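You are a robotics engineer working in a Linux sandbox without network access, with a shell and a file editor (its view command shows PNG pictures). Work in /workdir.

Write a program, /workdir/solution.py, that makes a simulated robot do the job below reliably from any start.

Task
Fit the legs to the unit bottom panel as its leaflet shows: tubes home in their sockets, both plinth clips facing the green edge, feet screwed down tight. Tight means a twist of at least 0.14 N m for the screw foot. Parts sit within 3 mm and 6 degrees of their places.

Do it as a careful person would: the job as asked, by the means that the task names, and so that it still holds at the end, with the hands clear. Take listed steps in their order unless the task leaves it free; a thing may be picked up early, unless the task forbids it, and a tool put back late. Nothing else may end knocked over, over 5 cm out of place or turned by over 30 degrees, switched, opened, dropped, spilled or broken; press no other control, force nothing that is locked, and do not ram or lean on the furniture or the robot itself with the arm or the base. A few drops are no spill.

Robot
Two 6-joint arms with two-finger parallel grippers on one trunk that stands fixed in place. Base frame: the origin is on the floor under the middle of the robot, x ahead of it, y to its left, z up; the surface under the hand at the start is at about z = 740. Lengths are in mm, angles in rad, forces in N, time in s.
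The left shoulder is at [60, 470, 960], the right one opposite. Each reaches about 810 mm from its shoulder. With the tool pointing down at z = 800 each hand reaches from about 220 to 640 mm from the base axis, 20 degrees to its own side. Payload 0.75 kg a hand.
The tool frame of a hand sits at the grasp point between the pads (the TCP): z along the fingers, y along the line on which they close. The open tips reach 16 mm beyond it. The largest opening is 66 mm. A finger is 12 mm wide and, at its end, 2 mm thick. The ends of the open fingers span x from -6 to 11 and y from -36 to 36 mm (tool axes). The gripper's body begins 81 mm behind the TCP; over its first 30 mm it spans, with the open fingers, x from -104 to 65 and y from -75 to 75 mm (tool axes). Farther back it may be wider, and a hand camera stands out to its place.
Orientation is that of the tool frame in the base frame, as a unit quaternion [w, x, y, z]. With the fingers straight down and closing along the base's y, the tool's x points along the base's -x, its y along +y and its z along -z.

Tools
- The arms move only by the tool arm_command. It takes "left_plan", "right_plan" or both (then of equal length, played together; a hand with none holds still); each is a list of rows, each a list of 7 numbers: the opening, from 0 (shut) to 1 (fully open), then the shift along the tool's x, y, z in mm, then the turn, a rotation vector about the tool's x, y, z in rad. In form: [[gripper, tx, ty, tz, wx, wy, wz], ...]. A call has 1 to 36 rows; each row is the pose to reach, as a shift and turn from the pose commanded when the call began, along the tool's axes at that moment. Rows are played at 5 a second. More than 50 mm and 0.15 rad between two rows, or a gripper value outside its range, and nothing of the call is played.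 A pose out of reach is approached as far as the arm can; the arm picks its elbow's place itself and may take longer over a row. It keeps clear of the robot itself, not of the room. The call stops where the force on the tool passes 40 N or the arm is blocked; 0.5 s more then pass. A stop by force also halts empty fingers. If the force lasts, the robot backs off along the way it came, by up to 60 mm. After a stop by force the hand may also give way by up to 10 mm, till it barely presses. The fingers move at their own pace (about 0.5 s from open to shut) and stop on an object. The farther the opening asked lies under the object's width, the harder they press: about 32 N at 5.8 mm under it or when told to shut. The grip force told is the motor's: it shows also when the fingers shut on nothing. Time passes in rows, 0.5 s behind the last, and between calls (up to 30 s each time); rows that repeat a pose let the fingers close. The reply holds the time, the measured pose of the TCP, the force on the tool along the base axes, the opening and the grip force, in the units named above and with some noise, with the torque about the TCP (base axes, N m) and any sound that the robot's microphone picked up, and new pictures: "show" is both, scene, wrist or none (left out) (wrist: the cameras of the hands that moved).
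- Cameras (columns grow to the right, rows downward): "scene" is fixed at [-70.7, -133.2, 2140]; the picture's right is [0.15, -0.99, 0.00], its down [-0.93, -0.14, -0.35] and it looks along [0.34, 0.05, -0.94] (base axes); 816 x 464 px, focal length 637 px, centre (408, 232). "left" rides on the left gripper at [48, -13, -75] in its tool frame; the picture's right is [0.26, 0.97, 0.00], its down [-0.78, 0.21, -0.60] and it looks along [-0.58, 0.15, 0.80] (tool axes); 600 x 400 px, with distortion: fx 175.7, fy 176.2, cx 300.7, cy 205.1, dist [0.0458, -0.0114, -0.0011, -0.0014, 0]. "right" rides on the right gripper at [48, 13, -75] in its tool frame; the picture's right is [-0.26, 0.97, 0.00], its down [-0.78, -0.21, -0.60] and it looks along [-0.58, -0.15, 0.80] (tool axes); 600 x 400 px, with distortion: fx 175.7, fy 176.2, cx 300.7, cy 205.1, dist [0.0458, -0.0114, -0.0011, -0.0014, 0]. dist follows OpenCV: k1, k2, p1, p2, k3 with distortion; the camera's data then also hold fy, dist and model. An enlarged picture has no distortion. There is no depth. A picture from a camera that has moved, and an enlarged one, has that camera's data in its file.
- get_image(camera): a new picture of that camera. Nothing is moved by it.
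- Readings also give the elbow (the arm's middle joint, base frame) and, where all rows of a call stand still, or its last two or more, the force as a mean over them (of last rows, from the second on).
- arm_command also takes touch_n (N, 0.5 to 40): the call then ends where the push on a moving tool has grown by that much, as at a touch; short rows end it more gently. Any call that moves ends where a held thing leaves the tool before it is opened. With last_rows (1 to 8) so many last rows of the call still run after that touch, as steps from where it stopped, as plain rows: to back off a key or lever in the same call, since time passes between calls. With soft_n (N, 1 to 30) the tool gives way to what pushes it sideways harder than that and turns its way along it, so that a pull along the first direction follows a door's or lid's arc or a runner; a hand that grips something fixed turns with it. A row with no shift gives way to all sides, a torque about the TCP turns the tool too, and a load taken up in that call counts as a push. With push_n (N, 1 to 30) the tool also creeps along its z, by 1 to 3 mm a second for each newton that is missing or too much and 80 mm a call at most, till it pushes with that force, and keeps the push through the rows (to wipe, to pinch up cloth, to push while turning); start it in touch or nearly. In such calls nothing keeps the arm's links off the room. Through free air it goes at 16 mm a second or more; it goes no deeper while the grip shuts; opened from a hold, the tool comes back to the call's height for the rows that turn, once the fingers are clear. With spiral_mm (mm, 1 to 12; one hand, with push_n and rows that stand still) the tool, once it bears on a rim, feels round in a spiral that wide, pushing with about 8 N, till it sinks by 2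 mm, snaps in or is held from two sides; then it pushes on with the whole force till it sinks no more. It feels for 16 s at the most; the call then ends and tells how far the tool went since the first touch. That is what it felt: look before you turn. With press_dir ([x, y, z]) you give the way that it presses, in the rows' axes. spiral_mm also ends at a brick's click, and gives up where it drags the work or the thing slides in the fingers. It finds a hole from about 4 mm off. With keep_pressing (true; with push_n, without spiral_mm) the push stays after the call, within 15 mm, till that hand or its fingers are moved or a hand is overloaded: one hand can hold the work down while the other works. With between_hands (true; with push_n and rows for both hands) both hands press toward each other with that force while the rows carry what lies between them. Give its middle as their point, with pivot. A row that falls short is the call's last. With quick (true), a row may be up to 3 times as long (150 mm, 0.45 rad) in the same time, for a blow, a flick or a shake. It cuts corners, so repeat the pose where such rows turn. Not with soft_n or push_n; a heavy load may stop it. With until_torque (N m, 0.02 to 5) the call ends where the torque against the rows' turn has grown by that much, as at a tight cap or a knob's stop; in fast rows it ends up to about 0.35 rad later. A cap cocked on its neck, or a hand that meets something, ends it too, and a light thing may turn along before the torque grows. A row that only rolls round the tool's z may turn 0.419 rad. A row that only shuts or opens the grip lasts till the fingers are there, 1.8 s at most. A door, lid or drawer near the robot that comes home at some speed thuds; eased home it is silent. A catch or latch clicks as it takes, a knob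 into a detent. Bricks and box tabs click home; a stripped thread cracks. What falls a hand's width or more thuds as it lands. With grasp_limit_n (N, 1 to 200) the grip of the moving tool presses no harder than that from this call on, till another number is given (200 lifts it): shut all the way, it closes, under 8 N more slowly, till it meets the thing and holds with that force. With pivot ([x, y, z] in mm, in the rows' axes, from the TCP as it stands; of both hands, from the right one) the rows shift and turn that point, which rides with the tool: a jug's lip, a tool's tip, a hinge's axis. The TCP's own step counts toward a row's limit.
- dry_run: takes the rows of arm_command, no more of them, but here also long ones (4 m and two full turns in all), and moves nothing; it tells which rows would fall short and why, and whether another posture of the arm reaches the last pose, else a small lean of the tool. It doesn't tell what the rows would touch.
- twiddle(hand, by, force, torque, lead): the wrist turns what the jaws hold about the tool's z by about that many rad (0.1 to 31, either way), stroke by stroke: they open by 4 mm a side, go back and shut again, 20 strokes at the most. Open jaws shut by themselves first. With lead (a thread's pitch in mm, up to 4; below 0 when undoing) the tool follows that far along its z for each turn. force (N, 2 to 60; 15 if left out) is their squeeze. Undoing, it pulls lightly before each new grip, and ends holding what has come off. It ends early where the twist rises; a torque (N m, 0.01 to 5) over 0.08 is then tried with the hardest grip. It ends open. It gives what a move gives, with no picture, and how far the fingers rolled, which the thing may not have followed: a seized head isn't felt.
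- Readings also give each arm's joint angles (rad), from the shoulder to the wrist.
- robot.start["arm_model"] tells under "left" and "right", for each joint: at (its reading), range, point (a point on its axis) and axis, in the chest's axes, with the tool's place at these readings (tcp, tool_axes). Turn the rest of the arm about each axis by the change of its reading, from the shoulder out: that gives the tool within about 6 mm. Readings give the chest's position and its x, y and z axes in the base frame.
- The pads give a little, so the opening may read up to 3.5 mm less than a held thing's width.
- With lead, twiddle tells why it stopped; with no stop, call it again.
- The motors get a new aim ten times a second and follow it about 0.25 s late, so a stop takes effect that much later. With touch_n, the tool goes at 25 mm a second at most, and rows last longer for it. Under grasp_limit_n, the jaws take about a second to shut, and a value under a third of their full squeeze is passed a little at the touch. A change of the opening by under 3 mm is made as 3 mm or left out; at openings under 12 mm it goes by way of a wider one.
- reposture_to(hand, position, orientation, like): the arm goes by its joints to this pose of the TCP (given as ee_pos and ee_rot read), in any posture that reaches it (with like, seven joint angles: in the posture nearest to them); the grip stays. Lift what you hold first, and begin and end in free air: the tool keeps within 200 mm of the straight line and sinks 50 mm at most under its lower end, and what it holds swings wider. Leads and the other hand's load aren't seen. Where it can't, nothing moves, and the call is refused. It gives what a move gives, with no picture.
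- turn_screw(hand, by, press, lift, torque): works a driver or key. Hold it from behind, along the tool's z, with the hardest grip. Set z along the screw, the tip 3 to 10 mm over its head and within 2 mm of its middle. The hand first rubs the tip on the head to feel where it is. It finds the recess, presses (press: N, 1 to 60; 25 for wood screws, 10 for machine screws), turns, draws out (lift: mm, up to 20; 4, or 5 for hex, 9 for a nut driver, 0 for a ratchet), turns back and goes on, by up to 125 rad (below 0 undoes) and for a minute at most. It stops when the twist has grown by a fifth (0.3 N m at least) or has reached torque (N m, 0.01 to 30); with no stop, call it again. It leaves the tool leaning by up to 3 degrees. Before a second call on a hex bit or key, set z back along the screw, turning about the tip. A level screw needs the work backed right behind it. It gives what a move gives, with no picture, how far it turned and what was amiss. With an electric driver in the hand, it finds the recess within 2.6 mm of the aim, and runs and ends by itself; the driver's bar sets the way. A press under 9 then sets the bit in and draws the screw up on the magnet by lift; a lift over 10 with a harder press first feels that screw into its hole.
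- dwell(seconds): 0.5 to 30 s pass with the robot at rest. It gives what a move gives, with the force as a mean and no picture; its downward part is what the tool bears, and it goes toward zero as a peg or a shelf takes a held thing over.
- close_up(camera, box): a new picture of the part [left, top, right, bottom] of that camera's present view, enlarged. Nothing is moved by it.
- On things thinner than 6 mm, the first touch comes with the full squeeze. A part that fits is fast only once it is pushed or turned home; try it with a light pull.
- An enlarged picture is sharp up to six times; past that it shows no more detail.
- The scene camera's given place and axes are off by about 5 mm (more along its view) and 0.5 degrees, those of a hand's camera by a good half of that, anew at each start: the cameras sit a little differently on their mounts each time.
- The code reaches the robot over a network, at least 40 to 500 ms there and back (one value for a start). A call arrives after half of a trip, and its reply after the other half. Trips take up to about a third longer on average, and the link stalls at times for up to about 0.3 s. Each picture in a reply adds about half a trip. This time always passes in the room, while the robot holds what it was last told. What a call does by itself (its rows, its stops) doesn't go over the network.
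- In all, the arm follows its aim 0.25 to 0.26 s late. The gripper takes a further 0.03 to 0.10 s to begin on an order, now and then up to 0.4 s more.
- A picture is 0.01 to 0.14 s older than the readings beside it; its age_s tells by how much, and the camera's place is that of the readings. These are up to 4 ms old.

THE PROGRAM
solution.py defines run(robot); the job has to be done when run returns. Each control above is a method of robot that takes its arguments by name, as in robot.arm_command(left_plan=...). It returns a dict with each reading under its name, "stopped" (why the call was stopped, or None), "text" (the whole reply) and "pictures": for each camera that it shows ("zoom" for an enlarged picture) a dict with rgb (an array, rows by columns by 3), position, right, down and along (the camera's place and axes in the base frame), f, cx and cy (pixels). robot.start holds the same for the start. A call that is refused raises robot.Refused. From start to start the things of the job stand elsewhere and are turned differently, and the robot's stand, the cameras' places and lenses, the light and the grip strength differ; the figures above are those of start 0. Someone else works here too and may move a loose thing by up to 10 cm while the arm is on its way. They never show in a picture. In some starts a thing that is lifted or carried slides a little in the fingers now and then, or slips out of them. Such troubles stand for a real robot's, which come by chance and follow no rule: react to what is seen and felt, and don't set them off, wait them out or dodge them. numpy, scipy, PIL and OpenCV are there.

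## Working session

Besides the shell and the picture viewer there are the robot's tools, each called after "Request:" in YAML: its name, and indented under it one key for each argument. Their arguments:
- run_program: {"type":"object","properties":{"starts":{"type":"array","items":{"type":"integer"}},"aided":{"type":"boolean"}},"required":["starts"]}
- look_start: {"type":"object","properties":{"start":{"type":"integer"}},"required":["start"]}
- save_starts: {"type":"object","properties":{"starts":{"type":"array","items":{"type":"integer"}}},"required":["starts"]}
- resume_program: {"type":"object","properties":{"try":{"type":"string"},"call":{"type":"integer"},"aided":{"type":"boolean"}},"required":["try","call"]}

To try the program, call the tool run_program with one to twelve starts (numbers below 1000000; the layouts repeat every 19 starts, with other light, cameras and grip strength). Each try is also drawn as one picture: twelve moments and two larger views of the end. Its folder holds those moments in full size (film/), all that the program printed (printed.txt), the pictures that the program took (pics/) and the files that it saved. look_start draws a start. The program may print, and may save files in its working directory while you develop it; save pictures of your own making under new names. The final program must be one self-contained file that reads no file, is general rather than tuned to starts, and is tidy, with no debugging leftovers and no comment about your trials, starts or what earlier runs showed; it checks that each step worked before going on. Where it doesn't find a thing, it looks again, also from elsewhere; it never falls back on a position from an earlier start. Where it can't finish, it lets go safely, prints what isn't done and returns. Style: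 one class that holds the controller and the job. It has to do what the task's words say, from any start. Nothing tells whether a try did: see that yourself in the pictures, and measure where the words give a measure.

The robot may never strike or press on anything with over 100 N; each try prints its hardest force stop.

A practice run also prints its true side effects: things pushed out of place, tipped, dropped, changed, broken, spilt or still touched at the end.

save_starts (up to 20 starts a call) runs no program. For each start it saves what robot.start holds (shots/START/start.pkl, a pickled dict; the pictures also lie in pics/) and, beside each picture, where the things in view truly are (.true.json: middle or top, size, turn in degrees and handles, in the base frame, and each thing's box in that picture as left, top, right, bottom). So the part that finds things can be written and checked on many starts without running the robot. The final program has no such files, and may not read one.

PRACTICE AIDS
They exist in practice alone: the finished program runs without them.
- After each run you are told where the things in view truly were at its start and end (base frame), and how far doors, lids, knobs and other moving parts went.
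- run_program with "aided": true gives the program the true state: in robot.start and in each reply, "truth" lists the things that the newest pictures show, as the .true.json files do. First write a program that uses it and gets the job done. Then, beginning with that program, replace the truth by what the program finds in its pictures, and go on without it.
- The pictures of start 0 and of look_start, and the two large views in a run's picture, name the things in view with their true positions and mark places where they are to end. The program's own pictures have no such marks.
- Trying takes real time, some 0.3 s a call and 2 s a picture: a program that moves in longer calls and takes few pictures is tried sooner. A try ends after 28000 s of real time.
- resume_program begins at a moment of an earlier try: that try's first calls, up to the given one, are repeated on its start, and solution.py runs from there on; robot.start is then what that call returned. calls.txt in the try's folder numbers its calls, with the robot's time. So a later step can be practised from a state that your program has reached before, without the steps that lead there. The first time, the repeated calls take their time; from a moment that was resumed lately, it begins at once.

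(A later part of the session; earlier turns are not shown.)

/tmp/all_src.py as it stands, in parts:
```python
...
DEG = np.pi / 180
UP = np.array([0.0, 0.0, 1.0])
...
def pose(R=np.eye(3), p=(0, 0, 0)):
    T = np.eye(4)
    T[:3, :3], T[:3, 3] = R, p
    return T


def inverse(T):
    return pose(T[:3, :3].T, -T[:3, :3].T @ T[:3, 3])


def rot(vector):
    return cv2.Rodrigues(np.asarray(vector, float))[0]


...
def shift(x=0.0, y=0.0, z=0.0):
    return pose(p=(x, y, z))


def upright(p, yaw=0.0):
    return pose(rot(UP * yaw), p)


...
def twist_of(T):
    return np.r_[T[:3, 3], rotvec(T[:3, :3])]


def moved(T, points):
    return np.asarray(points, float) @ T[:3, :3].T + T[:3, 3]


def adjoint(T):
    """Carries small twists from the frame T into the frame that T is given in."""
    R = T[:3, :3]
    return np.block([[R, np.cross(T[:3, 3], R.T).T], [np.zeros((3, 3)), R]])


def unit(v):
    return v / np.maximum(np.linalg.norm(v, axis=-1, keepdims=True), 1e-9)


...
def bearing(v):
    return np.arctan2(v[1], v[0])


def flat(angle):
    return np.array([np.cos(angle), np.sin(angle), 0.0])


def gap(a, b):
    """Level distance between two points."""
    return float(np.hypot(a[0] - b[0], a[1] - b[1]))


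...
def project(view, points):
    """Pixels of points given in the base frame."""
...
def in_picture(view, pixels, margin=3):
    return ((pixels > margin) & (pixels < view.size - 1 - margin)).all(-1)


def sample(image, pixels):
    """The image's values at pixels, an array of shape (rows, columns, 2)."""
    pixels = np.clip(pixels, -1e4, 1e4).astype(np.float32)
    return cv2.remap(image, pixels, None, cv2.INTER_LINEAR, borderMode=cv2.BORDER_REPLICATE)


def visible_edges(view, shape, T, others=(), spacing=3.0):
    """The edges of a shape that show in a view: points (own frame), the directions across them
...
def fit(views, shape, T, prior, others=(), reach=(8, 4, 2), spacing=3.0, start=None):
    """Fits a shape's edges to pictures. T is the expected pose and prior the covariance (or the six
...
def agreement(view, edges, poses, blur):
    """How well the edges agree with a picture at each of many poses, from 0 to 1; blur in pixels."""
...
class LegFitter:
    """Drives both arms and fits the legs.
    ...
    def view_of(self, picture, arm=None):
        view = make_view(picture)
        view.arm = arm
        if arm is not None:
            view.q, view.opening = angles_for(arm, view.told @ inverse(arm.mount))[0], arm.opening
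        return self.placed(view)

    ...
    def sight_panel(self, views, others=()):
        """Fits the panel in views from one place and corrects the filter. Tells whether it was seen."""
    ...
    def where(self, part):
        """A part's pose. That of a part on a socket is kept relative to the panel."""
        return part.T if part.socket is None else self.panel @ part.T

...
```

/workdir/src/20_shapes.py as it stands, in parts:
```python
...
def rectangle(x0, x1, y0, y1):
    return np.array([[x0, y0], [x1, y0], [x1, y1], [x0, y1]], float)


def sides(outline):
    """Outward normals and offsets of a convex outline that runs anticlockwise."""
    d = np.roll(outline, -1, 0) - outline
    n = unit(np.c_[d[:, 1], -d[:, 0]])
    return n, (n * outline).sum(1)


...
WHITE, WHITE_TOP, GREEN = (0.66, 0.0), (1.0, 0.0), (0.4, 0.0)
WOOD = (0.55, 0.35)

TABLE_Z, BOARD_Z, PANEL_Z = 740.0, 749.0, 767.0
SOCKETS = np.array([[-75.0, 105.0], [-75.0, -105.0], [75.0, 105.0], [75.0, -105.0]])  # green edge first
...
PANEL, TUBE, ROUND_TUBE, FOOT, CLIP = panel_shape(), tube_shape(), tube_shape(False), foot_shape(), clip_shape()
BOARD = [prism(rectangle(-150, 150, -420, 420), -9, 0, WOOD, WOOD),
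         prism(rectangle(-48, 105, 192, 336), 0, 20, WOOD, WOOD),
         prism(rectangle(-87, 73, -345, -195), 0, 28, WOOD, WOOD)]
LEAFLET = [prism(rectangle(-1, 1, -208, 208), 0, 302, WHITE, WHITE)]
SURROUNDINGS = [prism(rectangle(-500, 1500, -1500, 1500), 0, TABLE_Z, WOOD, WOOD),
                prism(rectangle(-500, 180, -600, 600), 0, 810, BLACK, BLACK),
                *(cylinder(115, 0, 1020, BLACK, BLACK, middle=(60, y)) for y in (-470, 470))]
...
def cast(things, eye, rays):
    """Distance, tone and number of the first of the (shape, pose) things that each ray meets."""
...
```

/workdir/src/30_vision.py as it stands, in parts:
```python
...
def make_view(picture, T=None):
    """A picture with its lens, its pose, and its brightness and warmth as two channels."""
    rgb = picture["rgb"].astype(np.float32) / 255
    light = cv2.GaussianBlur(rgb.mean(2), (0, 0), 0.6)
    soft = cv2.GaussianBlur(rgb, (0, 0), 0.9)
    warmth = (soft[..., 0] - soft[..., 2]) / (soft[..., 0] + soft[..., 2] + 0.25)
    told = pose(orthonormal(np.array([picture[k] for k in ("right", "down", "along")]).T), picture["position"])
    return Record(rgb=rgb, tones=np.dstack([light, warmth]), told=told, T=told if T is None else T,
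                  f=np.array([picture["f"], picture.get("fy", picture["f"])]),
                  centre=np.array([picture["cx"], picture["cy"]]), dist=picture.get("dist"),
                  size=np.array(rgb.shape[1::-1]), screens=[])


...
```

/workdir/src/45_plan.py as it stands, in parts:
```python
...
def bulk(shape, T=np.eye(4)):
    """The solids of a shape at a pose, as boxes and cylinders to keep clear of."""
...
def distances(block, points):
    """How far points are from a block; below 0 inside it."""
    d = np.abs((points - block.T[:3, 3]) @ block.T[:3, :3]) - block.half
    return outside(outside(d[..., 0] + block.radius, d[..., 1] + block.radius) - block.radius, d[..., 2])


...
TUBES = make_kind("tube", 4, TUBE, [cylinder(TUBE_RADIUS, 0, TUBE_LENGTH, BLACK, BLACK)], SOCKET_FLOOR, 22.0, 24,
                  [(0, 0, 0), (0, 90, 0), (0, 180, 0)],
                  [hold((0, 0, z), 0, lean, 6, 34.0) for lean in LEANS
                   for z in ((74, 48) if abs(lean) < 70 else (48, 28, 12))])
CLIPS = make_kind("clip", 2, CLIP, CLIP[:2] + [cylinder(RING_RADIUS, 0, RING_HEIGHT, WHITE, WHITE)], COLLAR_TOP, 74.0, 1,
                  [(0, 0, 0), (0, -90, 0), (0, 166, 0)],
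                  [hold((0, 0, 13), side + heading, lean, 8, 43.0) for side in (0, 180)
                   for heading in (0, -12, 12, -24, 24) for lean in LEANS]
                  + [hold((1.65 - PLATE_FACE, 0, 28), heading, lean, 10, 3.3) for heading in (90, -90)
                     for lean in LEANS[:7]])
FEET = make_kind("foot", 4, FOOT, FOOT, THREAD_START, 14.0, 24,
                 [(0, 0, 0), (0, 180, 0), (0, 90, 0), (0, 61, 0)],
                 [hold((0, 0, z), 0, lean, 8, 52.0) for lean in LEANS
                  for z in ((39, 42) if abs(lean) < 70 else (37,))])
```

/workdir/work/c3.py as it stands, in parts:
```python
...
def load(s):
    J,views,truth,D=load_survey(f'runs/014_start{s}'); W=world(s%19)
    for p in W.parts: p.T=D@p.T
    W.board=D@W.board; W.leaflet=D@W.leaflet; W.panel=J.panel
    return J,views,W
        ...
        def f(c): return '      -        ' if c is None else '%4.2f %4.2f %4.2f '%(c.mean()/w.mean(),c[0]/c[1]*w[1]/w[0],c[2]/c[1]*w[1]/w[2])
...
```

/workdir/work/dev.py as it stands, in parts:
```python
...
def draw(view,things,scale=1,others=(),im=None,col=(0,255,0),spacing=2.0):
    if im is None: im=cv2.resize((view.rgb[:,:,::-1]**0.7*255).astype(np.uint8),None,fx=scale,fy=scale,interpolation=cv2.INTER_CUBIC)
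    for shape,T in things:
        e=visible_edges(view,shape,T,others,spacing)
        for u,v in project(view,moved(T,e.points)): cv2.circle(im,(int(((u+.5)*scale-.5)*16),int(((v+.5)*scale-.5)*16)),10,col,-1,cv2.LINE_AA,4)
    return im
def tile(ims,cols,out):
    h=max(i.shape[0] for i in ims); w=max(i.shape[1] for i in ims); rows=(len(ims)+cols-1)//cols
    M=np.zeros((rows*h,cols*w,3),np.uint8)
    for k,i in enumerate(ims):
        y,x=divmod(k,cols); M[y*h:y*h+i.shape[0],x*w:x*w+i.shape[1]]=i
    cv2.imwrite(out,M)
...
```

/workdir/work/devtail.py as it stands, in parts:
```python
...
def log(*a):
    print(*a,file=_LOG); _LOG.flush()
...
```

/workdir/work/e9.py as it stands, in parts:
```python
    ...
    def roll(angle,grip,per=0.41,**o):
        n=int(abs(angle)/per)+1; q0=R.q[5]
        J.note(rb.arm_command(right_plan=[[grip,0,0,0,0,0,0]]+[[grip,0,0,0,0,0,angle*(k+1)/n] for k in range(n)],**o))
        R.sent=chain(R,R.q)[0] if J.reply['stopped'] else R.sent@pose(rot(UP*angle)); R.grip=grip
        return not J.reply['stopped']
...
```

View /workdir/work/a.png

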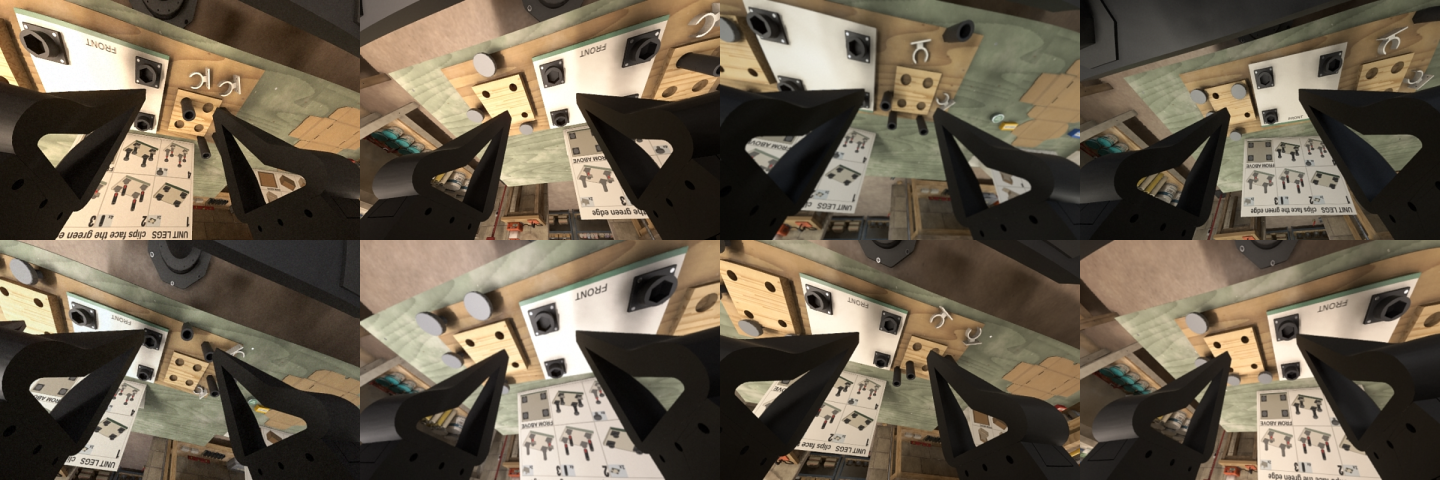

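```bash
cd /workdir; cat > src/35_search.py <<'E'


def pixel_owners(view, things, stride=4):
    """For a coarse grid of pixels, the number of the thing that is seen there: -1 for none, -2 for a finger."""
    u, v = np.meshgrid(*(np.arange(0, n, stride) + stride / 2 for n in view.size))
    lens = np.array([[view.f[0], 0, view.centre[0]], [0, view.f[1], view.centre[1]], [0, 0, 1]])
    xy = cv2.undistortPoints(np.c_[u.ravel(), v.ravel()][:, None], lens, np.array(view.dist or [0.0] * 5))[:, 0]
    rays = unit(np.c_[xy, np.ones(len(xy))]) @ view.T[:3, :3].T
    owner = cast(things + view.screens, view.T[:3, 3], rays)[2]
    return np.where(owner >= len(things), -2, owner).reshape(u.shape)


def full_size(view, coarse):
    return cv2.resize(coarse.astype(np.float32), tuple(int(n) for n in view.size))


def values_at(view, image, free, poses, points):
    """An image's values at points of a thing in many poses, and whether each of them is in plain sight."""
    world = points @ poses[:, :3, :3].transpose(0, 2, 1) + poses[:, None, :3, 3]
    pixels = project(view, world)
    both = np.dstack([image, free]).astype(np.float32)
    values = np.concatenate([sample(both, pixels[k:k + 30000]) for k in range(0, len(poses), 30000)])
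    return values[..., 0], (values[..., 1] > 0.9) & in_picture(view, pixels)


def grid_about(T, spans, strides):
    """Poses round T, shifted in x and y and turned about z."""
    x, y, yaw = (a.ravel() for a in np.meshgrid(*(np.arange(-(n // d), n // d + 1) * d for n, d in zip(spans, strides))))
    poses = np.tile(np.eye(4), (len(x), 1, 1))
    poses[:, :3, :3] = Rotation.from_rotvec(np.outer(yaw * DEG, UP)).as_matrix()
    poses[:, 0, 3], poses[:, 1, 3] = x, y
    return T @ poses


def border_pairs(outline, z, width, spacing):
    """Pairs of points just inside and just outside a level outline."""
    return np.array([[[*(a + (b - a) * s - k * width * n), z] for k in (1, -1)]
                     for a, b, n in zip(outline, np.roll(outline, -1, 0), sides(outline)[0])
                     for count in [max(1, round(np.linalg.norm(b - a) / spacing))]
                     for s in (np.arange(count) + 0.5) / count])


def best_match(views, images, poses, pairs):
    """The pose at which the images are most often higher at the first point of a pair than at the second,
    and the number of pairs that speak for it."""
    score = np.zeros(len(poses))
    for view, image in zip(views, images):
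        free = full_size(view, pixel_owners(view, []) == -1)
        values, seen = values_at(view, image, free, poses, pairs.reshape(-1, 3))
        score += (np.tanh(values[:, ::2] - values[:, 1::2]) * seen[:, ::2] * seen[:, 1::2]).sum(1)
    return poses[score.argmax()], score.max()


def log_colours(view, blur):
    """Brightness, blueness and redness as logarithms, so that their steps do not depend on the exposure."""
    r, g, b = np.log(cv2.GaussianBlur(view.rgb, (0, 0), blur) + 0.04).transpose(2, 0, 1)
    return (r + g + b) / 3, b - (r + g) / 2, r - g


def guess_panel(view):
    """Where four dark sockets on a white sheet are likeliest, and how likely, from 0 to 1."""
    pairs = np.vstack([border_pairs(rectangle(x - 29, x + 29, y - 29, y + 29), 6, 11, 60)[:, ::-1] for x, y in SOCKETS])
    image = [log_colours(view, 1.5)[0] / 1.2]
    T = best_match([view], image, grid_about(shift(450, 0, PANEL_Z), (220, 300, 90), (12, 12, 6)), pairs)[0]
    pairs = np.vstack([border_pairs(rectangle(x - 30, x + 30, y - 30, y + 30), 6, 6, 20)[:, ::-1] for x, y in SOCKETS])
    T, score = best_match([view], image, grid_about(T, (18, 18, 9), (3, 3, 1.5)), pairs)
    return T, score / len(pairs)


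def green_edge_lead(view, panel):
    """How much greener the edge at the panel's -x is than the one at its +x, summed over what is in sight."""
    free, lead = full_size(view, pixel_owners(view, []) == -1), 0.0
    pairs = np.array([[[-100, y, 0], [-121, y, 0]] for y in range(-60, 61, 10)], float)
    for sign in (1, -1):
        values, seen = values_at(view, log_colours(view, 0.7)[2], free, panel[None], pairs.reshape(-1, 3) * [sign, 1, 1])
        lead += sign * ((values[0, ::2] - values[0, 1::2] - 0.08) * seen[0, ::2] * seen[0, 1::2]).sum()
    return lead


def find_board(views, near):
    """The reddish board on the green table, with its two racks."""
    colours = [log_colours(view, 1.0) for view in views]
    reds, T = [c[2] / 0.12 for c in colours], shift(*near[:2], BOARD_Z)
    for spans, strides, width in (((120, 120, 20), (12, 12, 2), 12), ((12, 12, 2), (2, 2, 0.5), 4)):
        T = best_match(views, reds, grid_about(T, spans, strides), border_pairs(BOARD[0].outline, -4, width, 60))[0]
    racks = np.vstack([border_pairs(rack.outline, rack.z1, 5, 40) for rack in BOARD[1:]])
    return best_match(views, [c[0] / 0.3 for c in colours], np.array([T, T @ upright([0, 0, 0], np.pi)]), racks)[0]


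def find_leaflet(views, board):
    """The white sheet that leans back behind the board."""
    images, T = [log_colours(view, 1.0)[0] / 0.4 for view in views], shift(board[0, 3] + 230, board[1, 3], TABLE_Z)
    for spans, strides, width in (((84, 240, 27), (12, 16, 3), 12), ((15, 15, 3), (3, 3, 0.75), 4)):
        pairs = border_pairs(rectangle(0, 302, -210, 210), 0, width, 50)
        T = best_match(views, images, grid_about(T, spans, strides), moved(pose(rot([0, LEAFLET_LEAN - 90 * DEG, 0])), pairs))[0]
    return T @ pose(rot([0, LEAFLET_LEAN, 0]))
E
python3 - <<'E'
p='/workdir/src/20_shapes.py'; s=open(p).read()
s=s.replace("LEAFLET = [","LEAFLET_LEAN = 28.7 * DEG\nLEAFLET = [")
open(p,'w').write(s)
E
cat > work/c4.py <<'E'
exec(open('/workdir/work/c3.py').read().split("if __name__=='__main__':\n  for s in (")[0])
for s in range(19):
    st=pickle.load(open(f'shots/{s}/start.pkl','rb')); W=world(s); J=LegFitter(Record(start=st)); out=[]; t0=time.time()
    for a in (None,*J.arms):
        J=LegFitter(Record(start=st)); a=a and J.arms[a.name=='right']
        v=J.view_of(st['pictures'][a.name if a else 'scene'],a)
        T,sc=guess_panel(v); J.panel=T; ok=J.sight_panel([v]); g=green_edge_lead(v,J.panel)
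        if g<0: J.panel=J.panel@upright([0,0,0],np.pi)
        d=twist_of(inverse(W.panel)@J.panel)
        out.append('%.2f %d g%.1f (%d %d %d)'%(sc,ok,abs(g),d[0],d[1],d[5]/DEG))
    print(s,'%.1fs'%(time.time()-t0),' | '.join(out))
E
python3 work/c4.py
```

```text
Traceback (most recent call last):
  File "/workdir/work/c4.py", line 7, in <module>
    T,sc=guess_panel(v); J.panel=T; ok=J.sight_panel([v]); g=green_edge_lead(v,J.panel)
         ~~~~~~~~~~~^^^
  File "/tmp/all_src.py", line 466, in guess_panel
    T = best_match([view], image, grid_about(shift(450, 0, PANEL_Z), (220, 300, 90), (12, 12, 6)), pairs)[0]
        ~~~~~~~~~~^^^^^^^^^^^^^^^^^^^^^^^^^^^^^^^^^^^^^^^^^^^^^^^^^^^^^^^^^^^^^^^^^^^^^^^^^^^^^^^^^^^^^^^
  File "/tmp/all_src.py", line 450, in best_match
    free = full_size(view, pixel_owners(view, []) == -1)
                           ~~~~~~~~~~~~^^^^^^^^^^
  File "/tmp/all_src.py", line 409, in pixel_owners
    xy = cv2.undistortPoints(np.c_[u.ravel(), v.ravel()][:, None], lens, np.array(view.dist or [0.0] * 5))[:, 0]
                                                                                  ^^^^^^^^^^^^^^^^^^^^^^
ValueError: The truth value of an array with more than one element is ambiguous. Use a.any() or a.all()
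```

```bash
cd /workdir; sed -i 's/np.array(view.dist or \[0.0\] \* 5)/view.dist/' src/35_search.py; sed -i 's/dist=picture.get("dist"),/dist=np.array(picture["dist"]) if "dist" in picture else None,/' src/30_vision.py; python3 work/c4.py
```

```text
0 1.7s 0.55 1 g2.5 (0 -1 0) | 0.34 1 g0.3 (-9 -5 179) | 0.47 1 g2.3 (7 0 0)
1 1.7s 0.47 1 g0.5 (-1 0 0) | 0.39 1 g0.8 (4 1 1) | 0.37 1 g1.8 (6 -2 -2)
2 1.6s 0.53 1 g2.5 (5 1 0) | 0.17 0 g0.9 (46 23 -142) | 0.47 1 g2.8 (11 -3 0)
3 1.4s 0.45 1 g0.6 (-40 4 -179) | 0.50 1 g0.4 (-2 0 0) | 0.44 1 g2.0 (0 8 0)
4 1.6s 0.47 0 g1.0 (10 0 1) | 0.38 1 g1.1 (-24 -8 7) | 0.43 1 g1.2 (-1 -13 0)
5 1.5s 0.57 1 g2.4 (3 2 0) | 0.22 0 g1.4 (193 122 139) | 0.48 1 g0.1 (21 -9 -5)
6 1.4s 0.59 1 g3.1 (4 -3 0) | 0.21 0 g0.7 (-29 229 124) | 0.35 1 g2.5 (14 -11 -1)
7 1.5s 0.52 1 g2.0 (4 -5 0) | 0.07 0 g0.7 (-158 275 99) | 0.46 1 g2.4 (10 -5 -1)
8 1.6s 0.45 1 g2.5 (4 0 0) | 0.42 1 g0.4 (-8 -7 0) | 0.47 1 g2.8 (-8 14 3)
9 1.4s 0.42 1 g2.5 (-6 4 0) | 0.35 1 g1.1 (-6 -3 0) | 0.46 1 g2.3 (2 -4 0)
10 1.6s 0.45 1 g2.1 (3 -1 0) | 0.23 0 g0.7 (24 232 -2) | 0.47 1 g2.5 (-3 2 2)
11 1.6s 0.50 1 g1.1 (3 8 0) | 0.32 1 g0.2 (1 2 1) | 0.21 0 g0.0 (-51 -229 -26)
12 1.6s 0.55 1 g2.4 (0 2 0) | 0.39 1 g1.0 (4 0 1) | 0.48 1 g2.8 (-1 11 -2)
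13 1.4s 0.54 1 g2.6 (0 0 0) | 0.33 1 g0.0 (11 0 2) | 0.48 1 g2.8 (-3 6 2)
14 1.6s 0.60 1 g2.1 (-4 -8 0) | 0.19 0 g1.0 (180 -94 48) | 0.32 0 g0.1 (-162 -4 0)
15 1.5s 0.45 1 g3.0 (2 -1 0) | 0.45 1 g1.4 (-3 -13 -2) | 0.41 1 g2.3 (1 -3 -1)
16 1.9s 0.44 1 g0.2 (-1 4 0) | 0.30 1 g1.0 (-152 -4 0) | 0.46 1 g2.3 (0 -2 0)
17 2.1s 0.48 1 g1.5 (9 -3 0) | 0.38 1 g2.2 (-3 -8 -2) | 0.34 1 g1.7 (4 -6 0)
18 2.0s 0.45 1 g2.5 (-7 5 0) | 0.30 1 g0.6 (-23 -5 -5) | 0.40 1 g2.6 (-2 5 0)
```

```bash
cd /workdir; cat > src/65_find.py <<'E'

    # ------------------------------------------------------------ finding the parts

    def scenery(self, without=None):
        """The shapes and poses of all that is known, apart from one part."""
        return ([(BOARD, self.board), (PANEL, self.panel), (SURROUNDINGS[:1], np.eye(4))]
                + [(part.kind.shape, self.where(part)) for part in self.parts if part is not without])

    def floor_heights(self, spots, with_racks):
        """The height of what a part would stand on at each spot. An upright one goes into a rack's holes."""
        heights = np.full(len(spots), TABLE_Z)
        for block in bulk(BOARD[:3 if with_racks else 1], self.board) + bulk(PANEL[:1], self.panel):
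            over = distances(block, np.c_[spots[:, :2], np.full(len(spots), block.T[2, 3])]) < 0
            heights[over] = np.maximum(heights[over], block.T[2, 3] + block.half[2])
        return heights

    def blobs(self, views, kind, area):
        """Spots in an area, best first, where all views show something unknown that is dark like a tube, or pale."""
        grid = grid_about(np.eye(4), (*area[1], 0), (6, 6, 1))
        shape = tuple(2 * (np.array(area[1])[::-1] // 6) + 1)
        grid = area[0] @ grid
        known = [(PANEL[:1], self.panel), (PANEL[1:], self.panel), (LEAFLET, self.leaflet)] + self.scenery()[3:]
        maps = [standing_out(view, pixel_owners(view, known), kind is TUBES) for view in views]
        found = []
        for upright_too, heights in kind.probes:
            grid[:, 2, 3] = self.floor_heights(grid[:, :3, 3], not upright_too)
            total, weight = 0.0, 0.6
            for view, (image, free) in zip(views, maps):
                values, seen = values_at(view, image, free, grid, np.outer(heights, UP))
                near = np.clip(450 / np.linalg.norm(grid[:, :3, 3] - view.T[:3, 3], axis=1), 0, 1) ** 4
                total, weight = total + near * (values * seen).mean(1), weight + near * seen.mean(1)
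            score = (total / weight).reshape(shape).astype(np.float32)
            peaks = np.flatnonzero((score >= cv2.dilate(score, np.ones((7, 7)))) & (score > 0.15))
            found += [Record(at=grid[k, :3, 3].copy(), upright=upright_too, score=score.flat[k]) for k in peaks]
        return sorted(found, key=lambda blob: -blob.score)

    def best_views(self, views, point, count):
        """Those views that show a point from nearest, clear of the fingers."""
        def merit(view):
            rays = unit(point + 25 * np.vstack([np.eye(3), -np.eye(3)]) - view.T[:3, 3])
            seen = in_picture(view, project(view, view.T[:3, 3] + rays)) & np.isinf(cast(view.screens, view.T[:3, 3], rays)[0])
            return seen.mean() ** 3 * view.f[0] / np.linalg.norm(point - view.T[:3, 3])
        return [view for view in sorted(views, key=merit)[::-1][:count] if merit(view) > 0.05]

    def identify(self, views, kind, at, rests):
        """The best fit of a part that lies in one of these ways near a spot."""
        views, others, guesses = self.best_views(views, at + 20 * UP, 3), self.scenery(), []
        if not views:
            return None
        for rest in rests:
            round_about = kind is not CLIPS and abs(rest[2, 2]) > 0.99
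            for yaw in range(0, 360, 360 if round_about else 20):
                T = upright(at, yaw * DEG)
                poses = grid_about(T, (12, 12, 0 if round_about else 7), (3, 3, 7)) @ rest
                score = sum(agreement(view, visible_edges(view, kind.outline, T @ rest, others, 5.0), poses, 1.2)
                            for view in views[:2])
                guesses.append((score.max(), poses[score.argmax()]))
        guesses.sort(key=lambda guess: -guess[0])
        return max((fit(views, kind.outline, T, level_doubt(kind, T, 5.0, 0.15), others, (4, 3, 2))
                    for _, T in guesses[:3]), key=lambda f: f.share)

    def find_parts(self, views, kind, area):
        """Adds parts of a kind that are missing so far."""
        for blob in self.blobs(views, kind, area)[:14]:
            if sum(part.kind is kind for part in self.parts) == kind.count:
                break
            if any(distances(b, blob.at + 15 * UP) < 8 for part in self.parts for b in bulk(part.kind.hull, self.where(part))):
                continue
            rests = [rest for rest in kind.rests if (rest[2, 2] > 0.99) == blob.upright]
            found = self.identify(views, kind, blob.at, rests)
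            self.trace(kind, blob, found)
            if found and found.share > 0.7 and found.seen > 30:
                self.parts.append(Record(kind=kind, T=found.T, socket=None, done=False, moves=0))
E
cat >> src/35_search.py <<'E'


def standing_out(view, owners, dark):
    """How much darker, or else paler, each pixel is than its surroundings (0 to 1), and which pixels count.
    Owner 0 is the white panel, against which a pale thing looks dark."""
    free, steps = owners.clip(None, 1) // 1 * 1, []
    free = (owners == -1) | (owners == 0)
    for image in log_colours(view, 2.0)[:2]:
        coarse = cv2.resize(image, owners.shape[::-1], interpolation=cv2.INTER_AREA)
        middle = np.median(coarse[free])
        levels = np.clip(np.where(free, coarse - middle, 0) * 80 + 128, 0, 255).astype(np.uint8)
        steps.append(image - middle - (full_size(view, cv2.medianBlur(levels, 25)) - 128) / 80)
    light, blue = steps
    pale = np.where(full_size(view, owners == 0) > 0.5, -light / 0.3, blue / 0.25 + np.minimum(light, 0.4) / 0.8)
    return np.clip(-light / 0.9 if dark else pale, 0, 1), cv2.erode(full_size(view, free), np.ones((5, 5)))


def level_doubt(kind, T, mm, yaw, tilt=0.02):
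    """The covariance, in its own frame, of a part that may be shifted and turned on what it lies on."""
    A = adjoint(inverse(T) @ shift(*moved(T, kind.middle)))
    return A @ np.diag([mm, mm, 1.5, tilt, tilt, yaw]) ** 2 @ A.T
E
sed -i 's/    free, steps = owners.clip(None, 1) \/\/ 1 \* 1, \[\]/    steps = []/' src/35_search.py
cat >> src/45_plan.py <<'E'
TUBES.outline, CLIPS.outline, FEET.outline = ROUND_TUBE, CLIP, FOOT
TUBES.probes = [(True, (28, 45, 62, 80)), (False, (17,))]
CLIPS.probes = [(True, (14,)), (False, (25,))]
FEET.probes = [(True, (42,)), (False, (18,))]
E
sed -i 's/prism(rectangle(-500, 1500, -1500, 1500), 0, TABLE_Z, WOOD, WOOD)/prism(rectangle(-500, 1500, -1500, 1500), 0, TABLE_Z, TABLE, TABLE)/; s/^WOOD = (0.55, 0.35)/WOOD, TABLE = (0.55, 0.35), (0.5, 0.15)/' src/20_shapes.py
cat > work/c5.py <<'E'
exec(open('/workdir/work/c3.py').read().split("if __name__=='__main__':\n  for s in (")[0])
for s in map(int,sys.argv[1:]):
    J,views,W=load(s); t0=time.time(); wv=views[1:]
    J.board=find_board(wv,J.panel[:3,3]); J.leaflet=find_leaflet(wv,J.board); J.parts=[]
    print(s,'%.1fs'%(time.time()-t0),'board',twist_of(inverse(W.board)@J.board)[[0,1,5]]*[1,1,57],'leaflet',(J.leaflet[:2,3]-W.leaflet[:2,3]),round((bearing(J.leaflet[:3,1])-bearing(W.leaflet[:3,1]))/DEG,1),'green',round(sum(green_edge_lead(v,J.panel) for v in wv),1))
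    out=[]
    def trace(kind,b,f):
        if f is None: out.append('none'); return
        c=moved(f.T,kind.middle); p=min([p for p in W.parts if p.kind is kind],key=lambda p:gap(moved(p.T,kind.middle),c)); e=np.linalg.norm(moved(p.T,kind.middle)-c)
        ang=np.degrees(np.arccos(np.clip(p.T[:3,0 if kind is CLIPS else 2]@f.T[:3,0 if kind is CLIPS else 2],-1,1)))
        out.append('%s%s %.2f>%.2f '%(kind.name[0],'' if b.upright else '_',b.score,f.share)+('%d/%d'%(e,ang) if e<12 else 'X'))
    J.trace=trace
    for k in (TUBES,FEET,CLIPS): J.find_parts(wv,k,(J.board@shift(70),(240,480)))
    print('   ','%.1fs'%(time.time()-t0),len(J.parts),', '.join(out),flush=True)
E
(python3 work/c5.py 19 20 21 22 23 24 > /tmp/o1 2>&1 & python3 work/c5.py 25 26 27 28 29 30 > /tmp/o2 2>&1; wait); cat /tmp/o1 /tmp/o2
```

```text
19 2.4s board [2.   0.14 0.99] leaflet [1.5  2.14] 0.8 green 10.0
    18.5s 9 t_ 0.83>0.85 8/178, t_ 0.81>0.24 X, t 0.78>0.86 3/0, t_ 0.77>0.42 X, t_ 0.73>0.36 X, t_ 0.72>0.32 X, t 0.72>0.92 4/1, t_ 0.68>0.15 X, t 0.68>0.88 4/1, f 0.85>0.84 2/0, f 0.81>0.77 3/0, f 0.77>0.83 3/0, f 0.77>0.82 3/0, c 0.76>0.26 X, c_ 0.76>0.54 7/16, c_ 0.75>0.38 X, c 0.73>0.86 4/0, c 0.61>0.30 X, c_ 0.61>0.31 X, c_ 0.56>0.30 X, c 0.56>0.09 X, c 0.55>0.07 X, c 0.52>0.29 X, c_ 0.52>0.23 X, c_ 0.52>0.21 X, c_ 0.51>0.23 X, c_ 0.51>0.25 X
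20 2.3s board [ 1.   0.  -0.5] leaflet [ 1.59 -1.53] -0.2 green 9.9
    12.9s 9 t_ 0.87>0.51 X, t_ 0.82>0.85 2/179, t_ 0.82>0.30 X, t_ 0.81>0.96 2/178, t_ 0.79>0.21 X, t 0.78>0.74 5/1, t_ 0.75>0.17 X, t_ 0.74>0.29 X, t_ 0.74>0.31 X, t_ 0.74>0.33 X, t_ 0.72>0.25 X, t_ 0.69>0.17 X, f 0.77>0.77 3/0, f 0.76>0.74 2/0, f 0.75>0.78 3/0, f_ 0.75>0.33 X, f 0.74>0.16 X, f_ 0.74>0.32 X, f 0.73>0.16 X, f 0.69>0.86 1/0, c 0.80>0.83 3/0, c 0.75>0.76 4/1
21 2.2s board [1.  2.  0.5] leaflet [0.3  0.21] 0.0 green 10.6
    16.8s 8 t_ 0.82>0.32 X, t_ 0.79>0.97 1/178, t_ 0.79>0.68 X, t_ 0.78>0.95 2/178, t_ 0.76>0.20 X, t_ 0.75>0.21 X, t 0.73>0.88 2/1, t_ 0.72>0.71 X, f 0.77>0.88 3/0, f 0.77>0.14 X, f_ 0.77>0.34 X, f_ 0.77>0.32 X, f_ 0.77>0.34 X, f 0.77>0.89 1/0, f 0.76>0.46 10/0, f_ 0.76>0.28 X, f_ 0.73>0.22 X, f_ 0.73>0.13 X, f_ 0.73>0.36 X, c 0.77>0.49 5/46, c 0.77>0.86 2/0, c_ 0.71>0.28 X, c 0.71>0.43 9/72, c_ 0.69>0.27 X, c 0.64>0.88 3/0
22 2.0s board [1.   0.02 0.  ] leaflet [1.5 1. ] 0.0 green 9.2
    13.3s 9 t_ 0.83>0.97 2/178, t_ 0.77>0.19 X, t_ 0.76>0.96 1/178, t_ 0.74>0.25 X, t_ 0.73>0.33 X, t_ 0.72>0.68 X, t_ 0.71>0.98 1/178, t 0.69>0.93 2/0, f_ 0.83>0.30 X, f 0.83>0.86 1/0, f 0.79>0.81 1/0, f 0.79>0.81 1/0, f_ 0.79>0.33 X, f_ 0.74>0.24 X, f 0.71>0.65 2/0, f 0.70>0.20 X, f_ 0.70>0.33 X, f_ 0.67>0.34 X, f_ 0.66>0.43 X, f_ 0.62>0.51 X, c 0.80>0.88 2/0, c_ 0.71>0.24 X, c_ 0.68>0.18 X, c 0.68>0.90 2/0
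23 2.3s board [ 2.02 -0.96  0.5 ] leaflet [4.69 0.12] 1.2 green 4.8
    21.3s 6 t_ 0.87>0.81 1/179, t_ 0.85>0.66 1/179, t_ 0.79>0.54 5/178, t_ 0.79>0.40 X, t 0.78>0.78 2/0, t_ 0.76>0.20 X, t 0.74>0.70 1/0, t_ 0.73>0.84 3/179, t_ 0.72>0.28 X, t_ 0.72>0.49 X, t_ 0.66>0.38 X, t_ 0.66>0.66 X, f_ 0.83>0.26 X, f 0.82>0.92 4/0, f 0.77>0.80 4/0, f 0.77>0.03 X, f 0.77>0.05 X, f 0.77>0.09 X, f 0.77>0.10 X, f 0.77>0.10 X, f 0.77>0.17 X, f 0.77>0.16 X, f 0.77>0.16 X, f 0.77>0.24 X, f_ 0.77>0.11 X, f 0.77>0.85 2/0, c 0.77>0.18 X, c 0.77>0.17 X, c_ 0.77>0.22 X, c_ 0.77>0.28 X, c_ 0.77>0.36 9/98, c_ 0.77>0.30 X, c_ 0.77>0.30 X, c_ 0.76>0.56 6/13, c 0.76>0.52 2/0, c 0.75>0.38 9/42, c 0.73>0.50 7/68, c 0.73>0.45 8/63, c_ 0.73>0.50 X, c_ 0.71>0.31 X
24 2.2s board [1.  2.  0.5] leaflet [0.96 1.67] 0.2 green 10.3
    25.0s 4 t_ 0.88>0.37 X, t_ 0.85>0.44 X, t_ 0.84>0.59 2/176, t_ 0.78>0.55 X, t_ 0.77>0.86 2/179, t_ 0.76>0.30 X, t_ 0.75>0.39 X, t_ 0.75>0.36 X, t 0.74>0.89 3/0, t_ 0.73>0.18 X, t_ 0.73>0.42 X, t_ 0.73>0.39 X, t_ 0.71>0.24 X, f_ 0.83>0.28 X, f 0.77>0.29 X, f 0.77>0.16 X, f_ 0.77>0.40 X, f_ 0.77>0.25 X, f 0.77>0.25 X, f_ 0.76>0.28 X, f_ 0.76>0.27 X, f 0.74>0.23 X, f_ 0.74>0.38 5/61, f 0.74>0.74 3/0, f_ 0.74>0.29 X, f 0.69>0.02 X, f_ 0.69>0.16 X, c 0.82>0.36 X, c_ 0.77>0.42 X, c_ 0.77>0.48 9/61, c 0.76>0.39 X, c 0.76>0.58 3/20, c_ 0.76>0.35 X, c 0.76>0.24 X, c 0.74>0.75 2/0, c 0.73>0.21 X, c 0.71>0.18 X, c_ 0.66>0.20 X, c_ 0.66>0.17 X
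25 2.6s board [1.  0.  0.5] leaflet [2.29 3.01] 0.7 green 10.4
    12.7s 8 t_ 0.82>0.65 X, t 0.80>0.97 5/0, t_ 0.78>0.90 5/178, t 0.76>0.90 4/0, t_ 0.74>0.38 X, t_ 0.72>0.30 X, t_ 0.70>0.19 X, t_ 0.69>0.22 X, t_ 0.67>0.28 X, t_ 0.66>0.27 X, t_ 0.66>0.50 X, t_ 0.66>0.86 6/178, f_ 0.77>0.29 X, f 0.76>0.16 X, f 0.73>0.84 2/0, f_ 0.73>0.32 X, f 0.70>0.43 7/0, f 0.67>0.70 3/0, f 0.63>0.86 2/0, f_ 0.63>0.30 X, f_ 0.62>0.60 X, f 0.62>0.14 X, f_ 0.62>0.10 X, f_ 0.61>0.38 X, c_ 0.77>0.69 8/14, c 0.77>0.86 4/1, c 0.75>0.90 1/1
26 2.0s board [1.   0.02 0.  ] leaflet [2.84 1.93] 0.5 green 10.3
    21.4s 6 t_ 0.86>0.54 X, t_ 0.83>0.34 X, t_ 0.82>0.58 X, t_ 0.82>0.51 X, t 0.76>0.88 4/1, t 0.74>0.91 6/1, t_ 0.70>0.36 X, t_ 0.70>0.20 X, t_ 0.68>0.49 X, t 0.68>0.23 X, t_ 0.67>0.22 X, t_ 0.67>0.35 X, t 0.67>0.24 X, f_ 0.86>0.65 X, f 0.85>0.97 1/0, f 0.78>0.86 3/0, f 0.77>0.81 4/0, f 0.75>0.78 2/0, c_ 0.72>0.40 X, c 0.71>0.67 7/0, c 0.70>0.42 6/52, c 0.63>0.27 X, c_ 0.63>0.33 X, c_ 0.62>0.33 X, c_ 0.56>0.54 8/15, c 0.56>0.24 X, c 0.55>0.17 X, c_ 0.55>0.25 X, c_ 0.53>0.24 X, c_ 0.53>0.40 X, c 0.50>0.22 X, c_ 0.50>0.23 X
27 1.9s board [1.96 1.69 0.  ] leaflet [3.88 1.6 ] 0.5 green 8.5
    19.2s 6 t_ 0.87>0.54 X, t_ 0.84>0.96 2/178, t_ 0.81>0.32 X, t_ 0.78>0.90 3/178, t_ 0.77>0.37 X, t_ 0.75>0.35 X, t_ 0.75>0.62 X, t_ 0.74>0.21 X, t_ 0.74>0.18 X, t_ 0.73>0.99 2/178, t_ 0.70>0.11 X, t_ 0.68>0.43 X, f 0.77>0.22 X, f 0.77>0.15 X, f 0.77>0.16 X, f 0.77>0.17 X, f 0.77>0.10 X, f_ 0.77>0.25 X, f 0.77>0.68 1/0, f 0.76>0.89 1/0, f 0.76>0.72 0/0, f_ 0.74>0.39 X, f_ 0.72>0.41 X, f_ 0.69>0.26 X, c_ 0.77>0.43 X, c 0.75>0.21 X, c_ 0.74>0.22 X, c 0.73>0.25 X, c 0.71>0.93 1/0, c 0.70>0.69 3/10, c 0.67>0.46 7/42, c_ 0.66>0.42 X, c_ 0.64>0.23 X, c 0.62>0.19 X, c_ 0.60>0.29 X, c 0.60>0.18 X, c 0.58>0.29 X
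28 2.1s board [1.   0.12 0.5 ] leaflet [0.5  0.14] 0.8 green 9.6
    19.6s 7 t_ 0.84>0.56 X, t_ 0.81>0.22 X, t_ 0.75>0.92 4/179, t_ 0.75>0.34 X, t_ 0.72>0.83 4/178, t_ 0.72>0.85 3/179, t_ 0.71>0.24 X, t 0.69>0.14 X, t_ 0.69>0.25 X, t_ 0.68>0.23 X, t_ 0.66>0.20 X, t_ 0.66>0.16 X, f 0.82>0.93 1/1, f 0.81>0.68 1/0, f_ 0.78>0.15 X, f 0.76>0.89 0/1, f 0.74>0.68 2/0, f_ 0.71>0.34 X, f_ 0.66>0.33 X, f_ 0.65>0.26 X, f_ 0.64>0.29 X, f 0.62>0.10 X, f 0.61>0.18 X, c 0.80>0.17 X, c_ 0.80>0.33 X, c_ 0.77>0.41 X, c_ 0.77>0.42 X, c_ 0.77>0.18 X, c 0.73>0.20 X, c_ 0.73>0.29 X, c 0.72>0.73 4/0, c 0.61>0.73 3/0
29 1.9s board [ 1.03  2.3  -0.5 ] leaflet [ 0.5  -2.14] -0.2 green 8.5
    18.6s 6 t_ 0.84>0.87 2/178, t_ 0.81>0.33 X, t_ 0.78>0.92 0/178, t_ 0.78>0.84 1/179, t_ 0.78>0.90 4/179, f 0.76>0.87 1/1, f 0.76>0.80 2/0, f 0.76>0.43 4/0, f_ 0.75>0.29 X, f_ 0.74>0.29 X, f_ 0.74>0.32 X, f_ 0.71>0.30 X, f 0.71>0.68 3/0, f 0.70>0.25 X, f 0.67>0.21 X, f_ 0.66>0.31 X, f 0.65>0.25 X, f 0.63>0.12 X, c 0.77>0.25 X, c_ 0.75>0.62 6/13, c 0.74>0.20 X, c_ 0.74>0.16 X, c 0.72>0.50 4/24, c_ 0.71>0.22 X, c 0.70>0.18 X, c_ 0.64>0.49 X, c 0.62>0.23 X, c 0.62>0.37 X, c_ 0.62>0.34 X, c 0.61>0.49 8/62, c 0.61>0.16 X, c_ 0.60>0.31 X
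30 2.3s board [1.   0.02 0.  ] leaflet [ 3.05 -2.4 ] 0.5 green 8.5
    23.4s 5 t_ 0.87>1.00 1/178, t_ 0.83>0.23 X, t_ 0.79>0.42 X, t_ 0.78>0.95 0/179, t_ 0.70>0.20 X, t_ 0.68>0.18 X, t_ 0.68>0.40 X, t_ 0.68>0.38 X, t_ 0.68>0.47 X, t_ 0.67>0.28 X, f 0.76>0.82 1/0, f 0.76>0.65 0/0, f_ 0.76>0.31 X, f 0.74>0.11 X, f 0.73>0.90 0/1, f 0.73>0.28 X, f_ 0.71>0.33 X, f 0.71>0.89 1/0, f_ 0.69>0.27 X, f_ 0.66>0.20 X, f_ 0.65>0.36 X, c 0.77>0.22 X, c 0.77>0.22 X, c 0.77>0.23 X, c_ 0.76>0.24 X, c_ 0.76>0.66 5/14, c 0.75>0.24 X, c 0.74>0.61 2/12, c_ 0.73>0.29 X, c 0.71>0.44 4/36, c 0.62>0.25 X, c 0.62>0.32 X, c 0.62>0.32 X, c_ 0.62>0.25 X, c_ 0.62>0.37 X
```

```bash
cd /workdir; cat > work/c6.py <<'E'
exec(open('/workdir/work/c3.py').read().split("if __name__=='__main__':\n  for s in (")[0])
s=int(sys.argv[1]); J,views,W=load(s); J.board=W.board; J.leaflet=W.leaflet; J.parts=[]
known = [(PANEL[:1], J.panel), (PANEL[1:], J.panel), (LEAFLET, J.leaflet)]
ims=[]
for i in map(int,sys.argv[2:]):
    v=views[i]; o=pixel_owners(v,known); d,f=standing_out(v,o,True); p,_=standing_out(v,o,False)
    ims+=[draw(v,[(q.kind.outline,q.T) for q in W.parts],spacing=5),(np.dstack([0.4*(1-f),p*f,d*f])*255).astype(np.uint8)]
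tile([cv2.resize(i,None,fx=.65,fy=.65,interpolation=cv2.INTER_AREA) for i in ims],4,'work/a.png')
E
python3 work/c6.py 24 1 2 3 4 5 6 7 8
```

```text
(no output)
```

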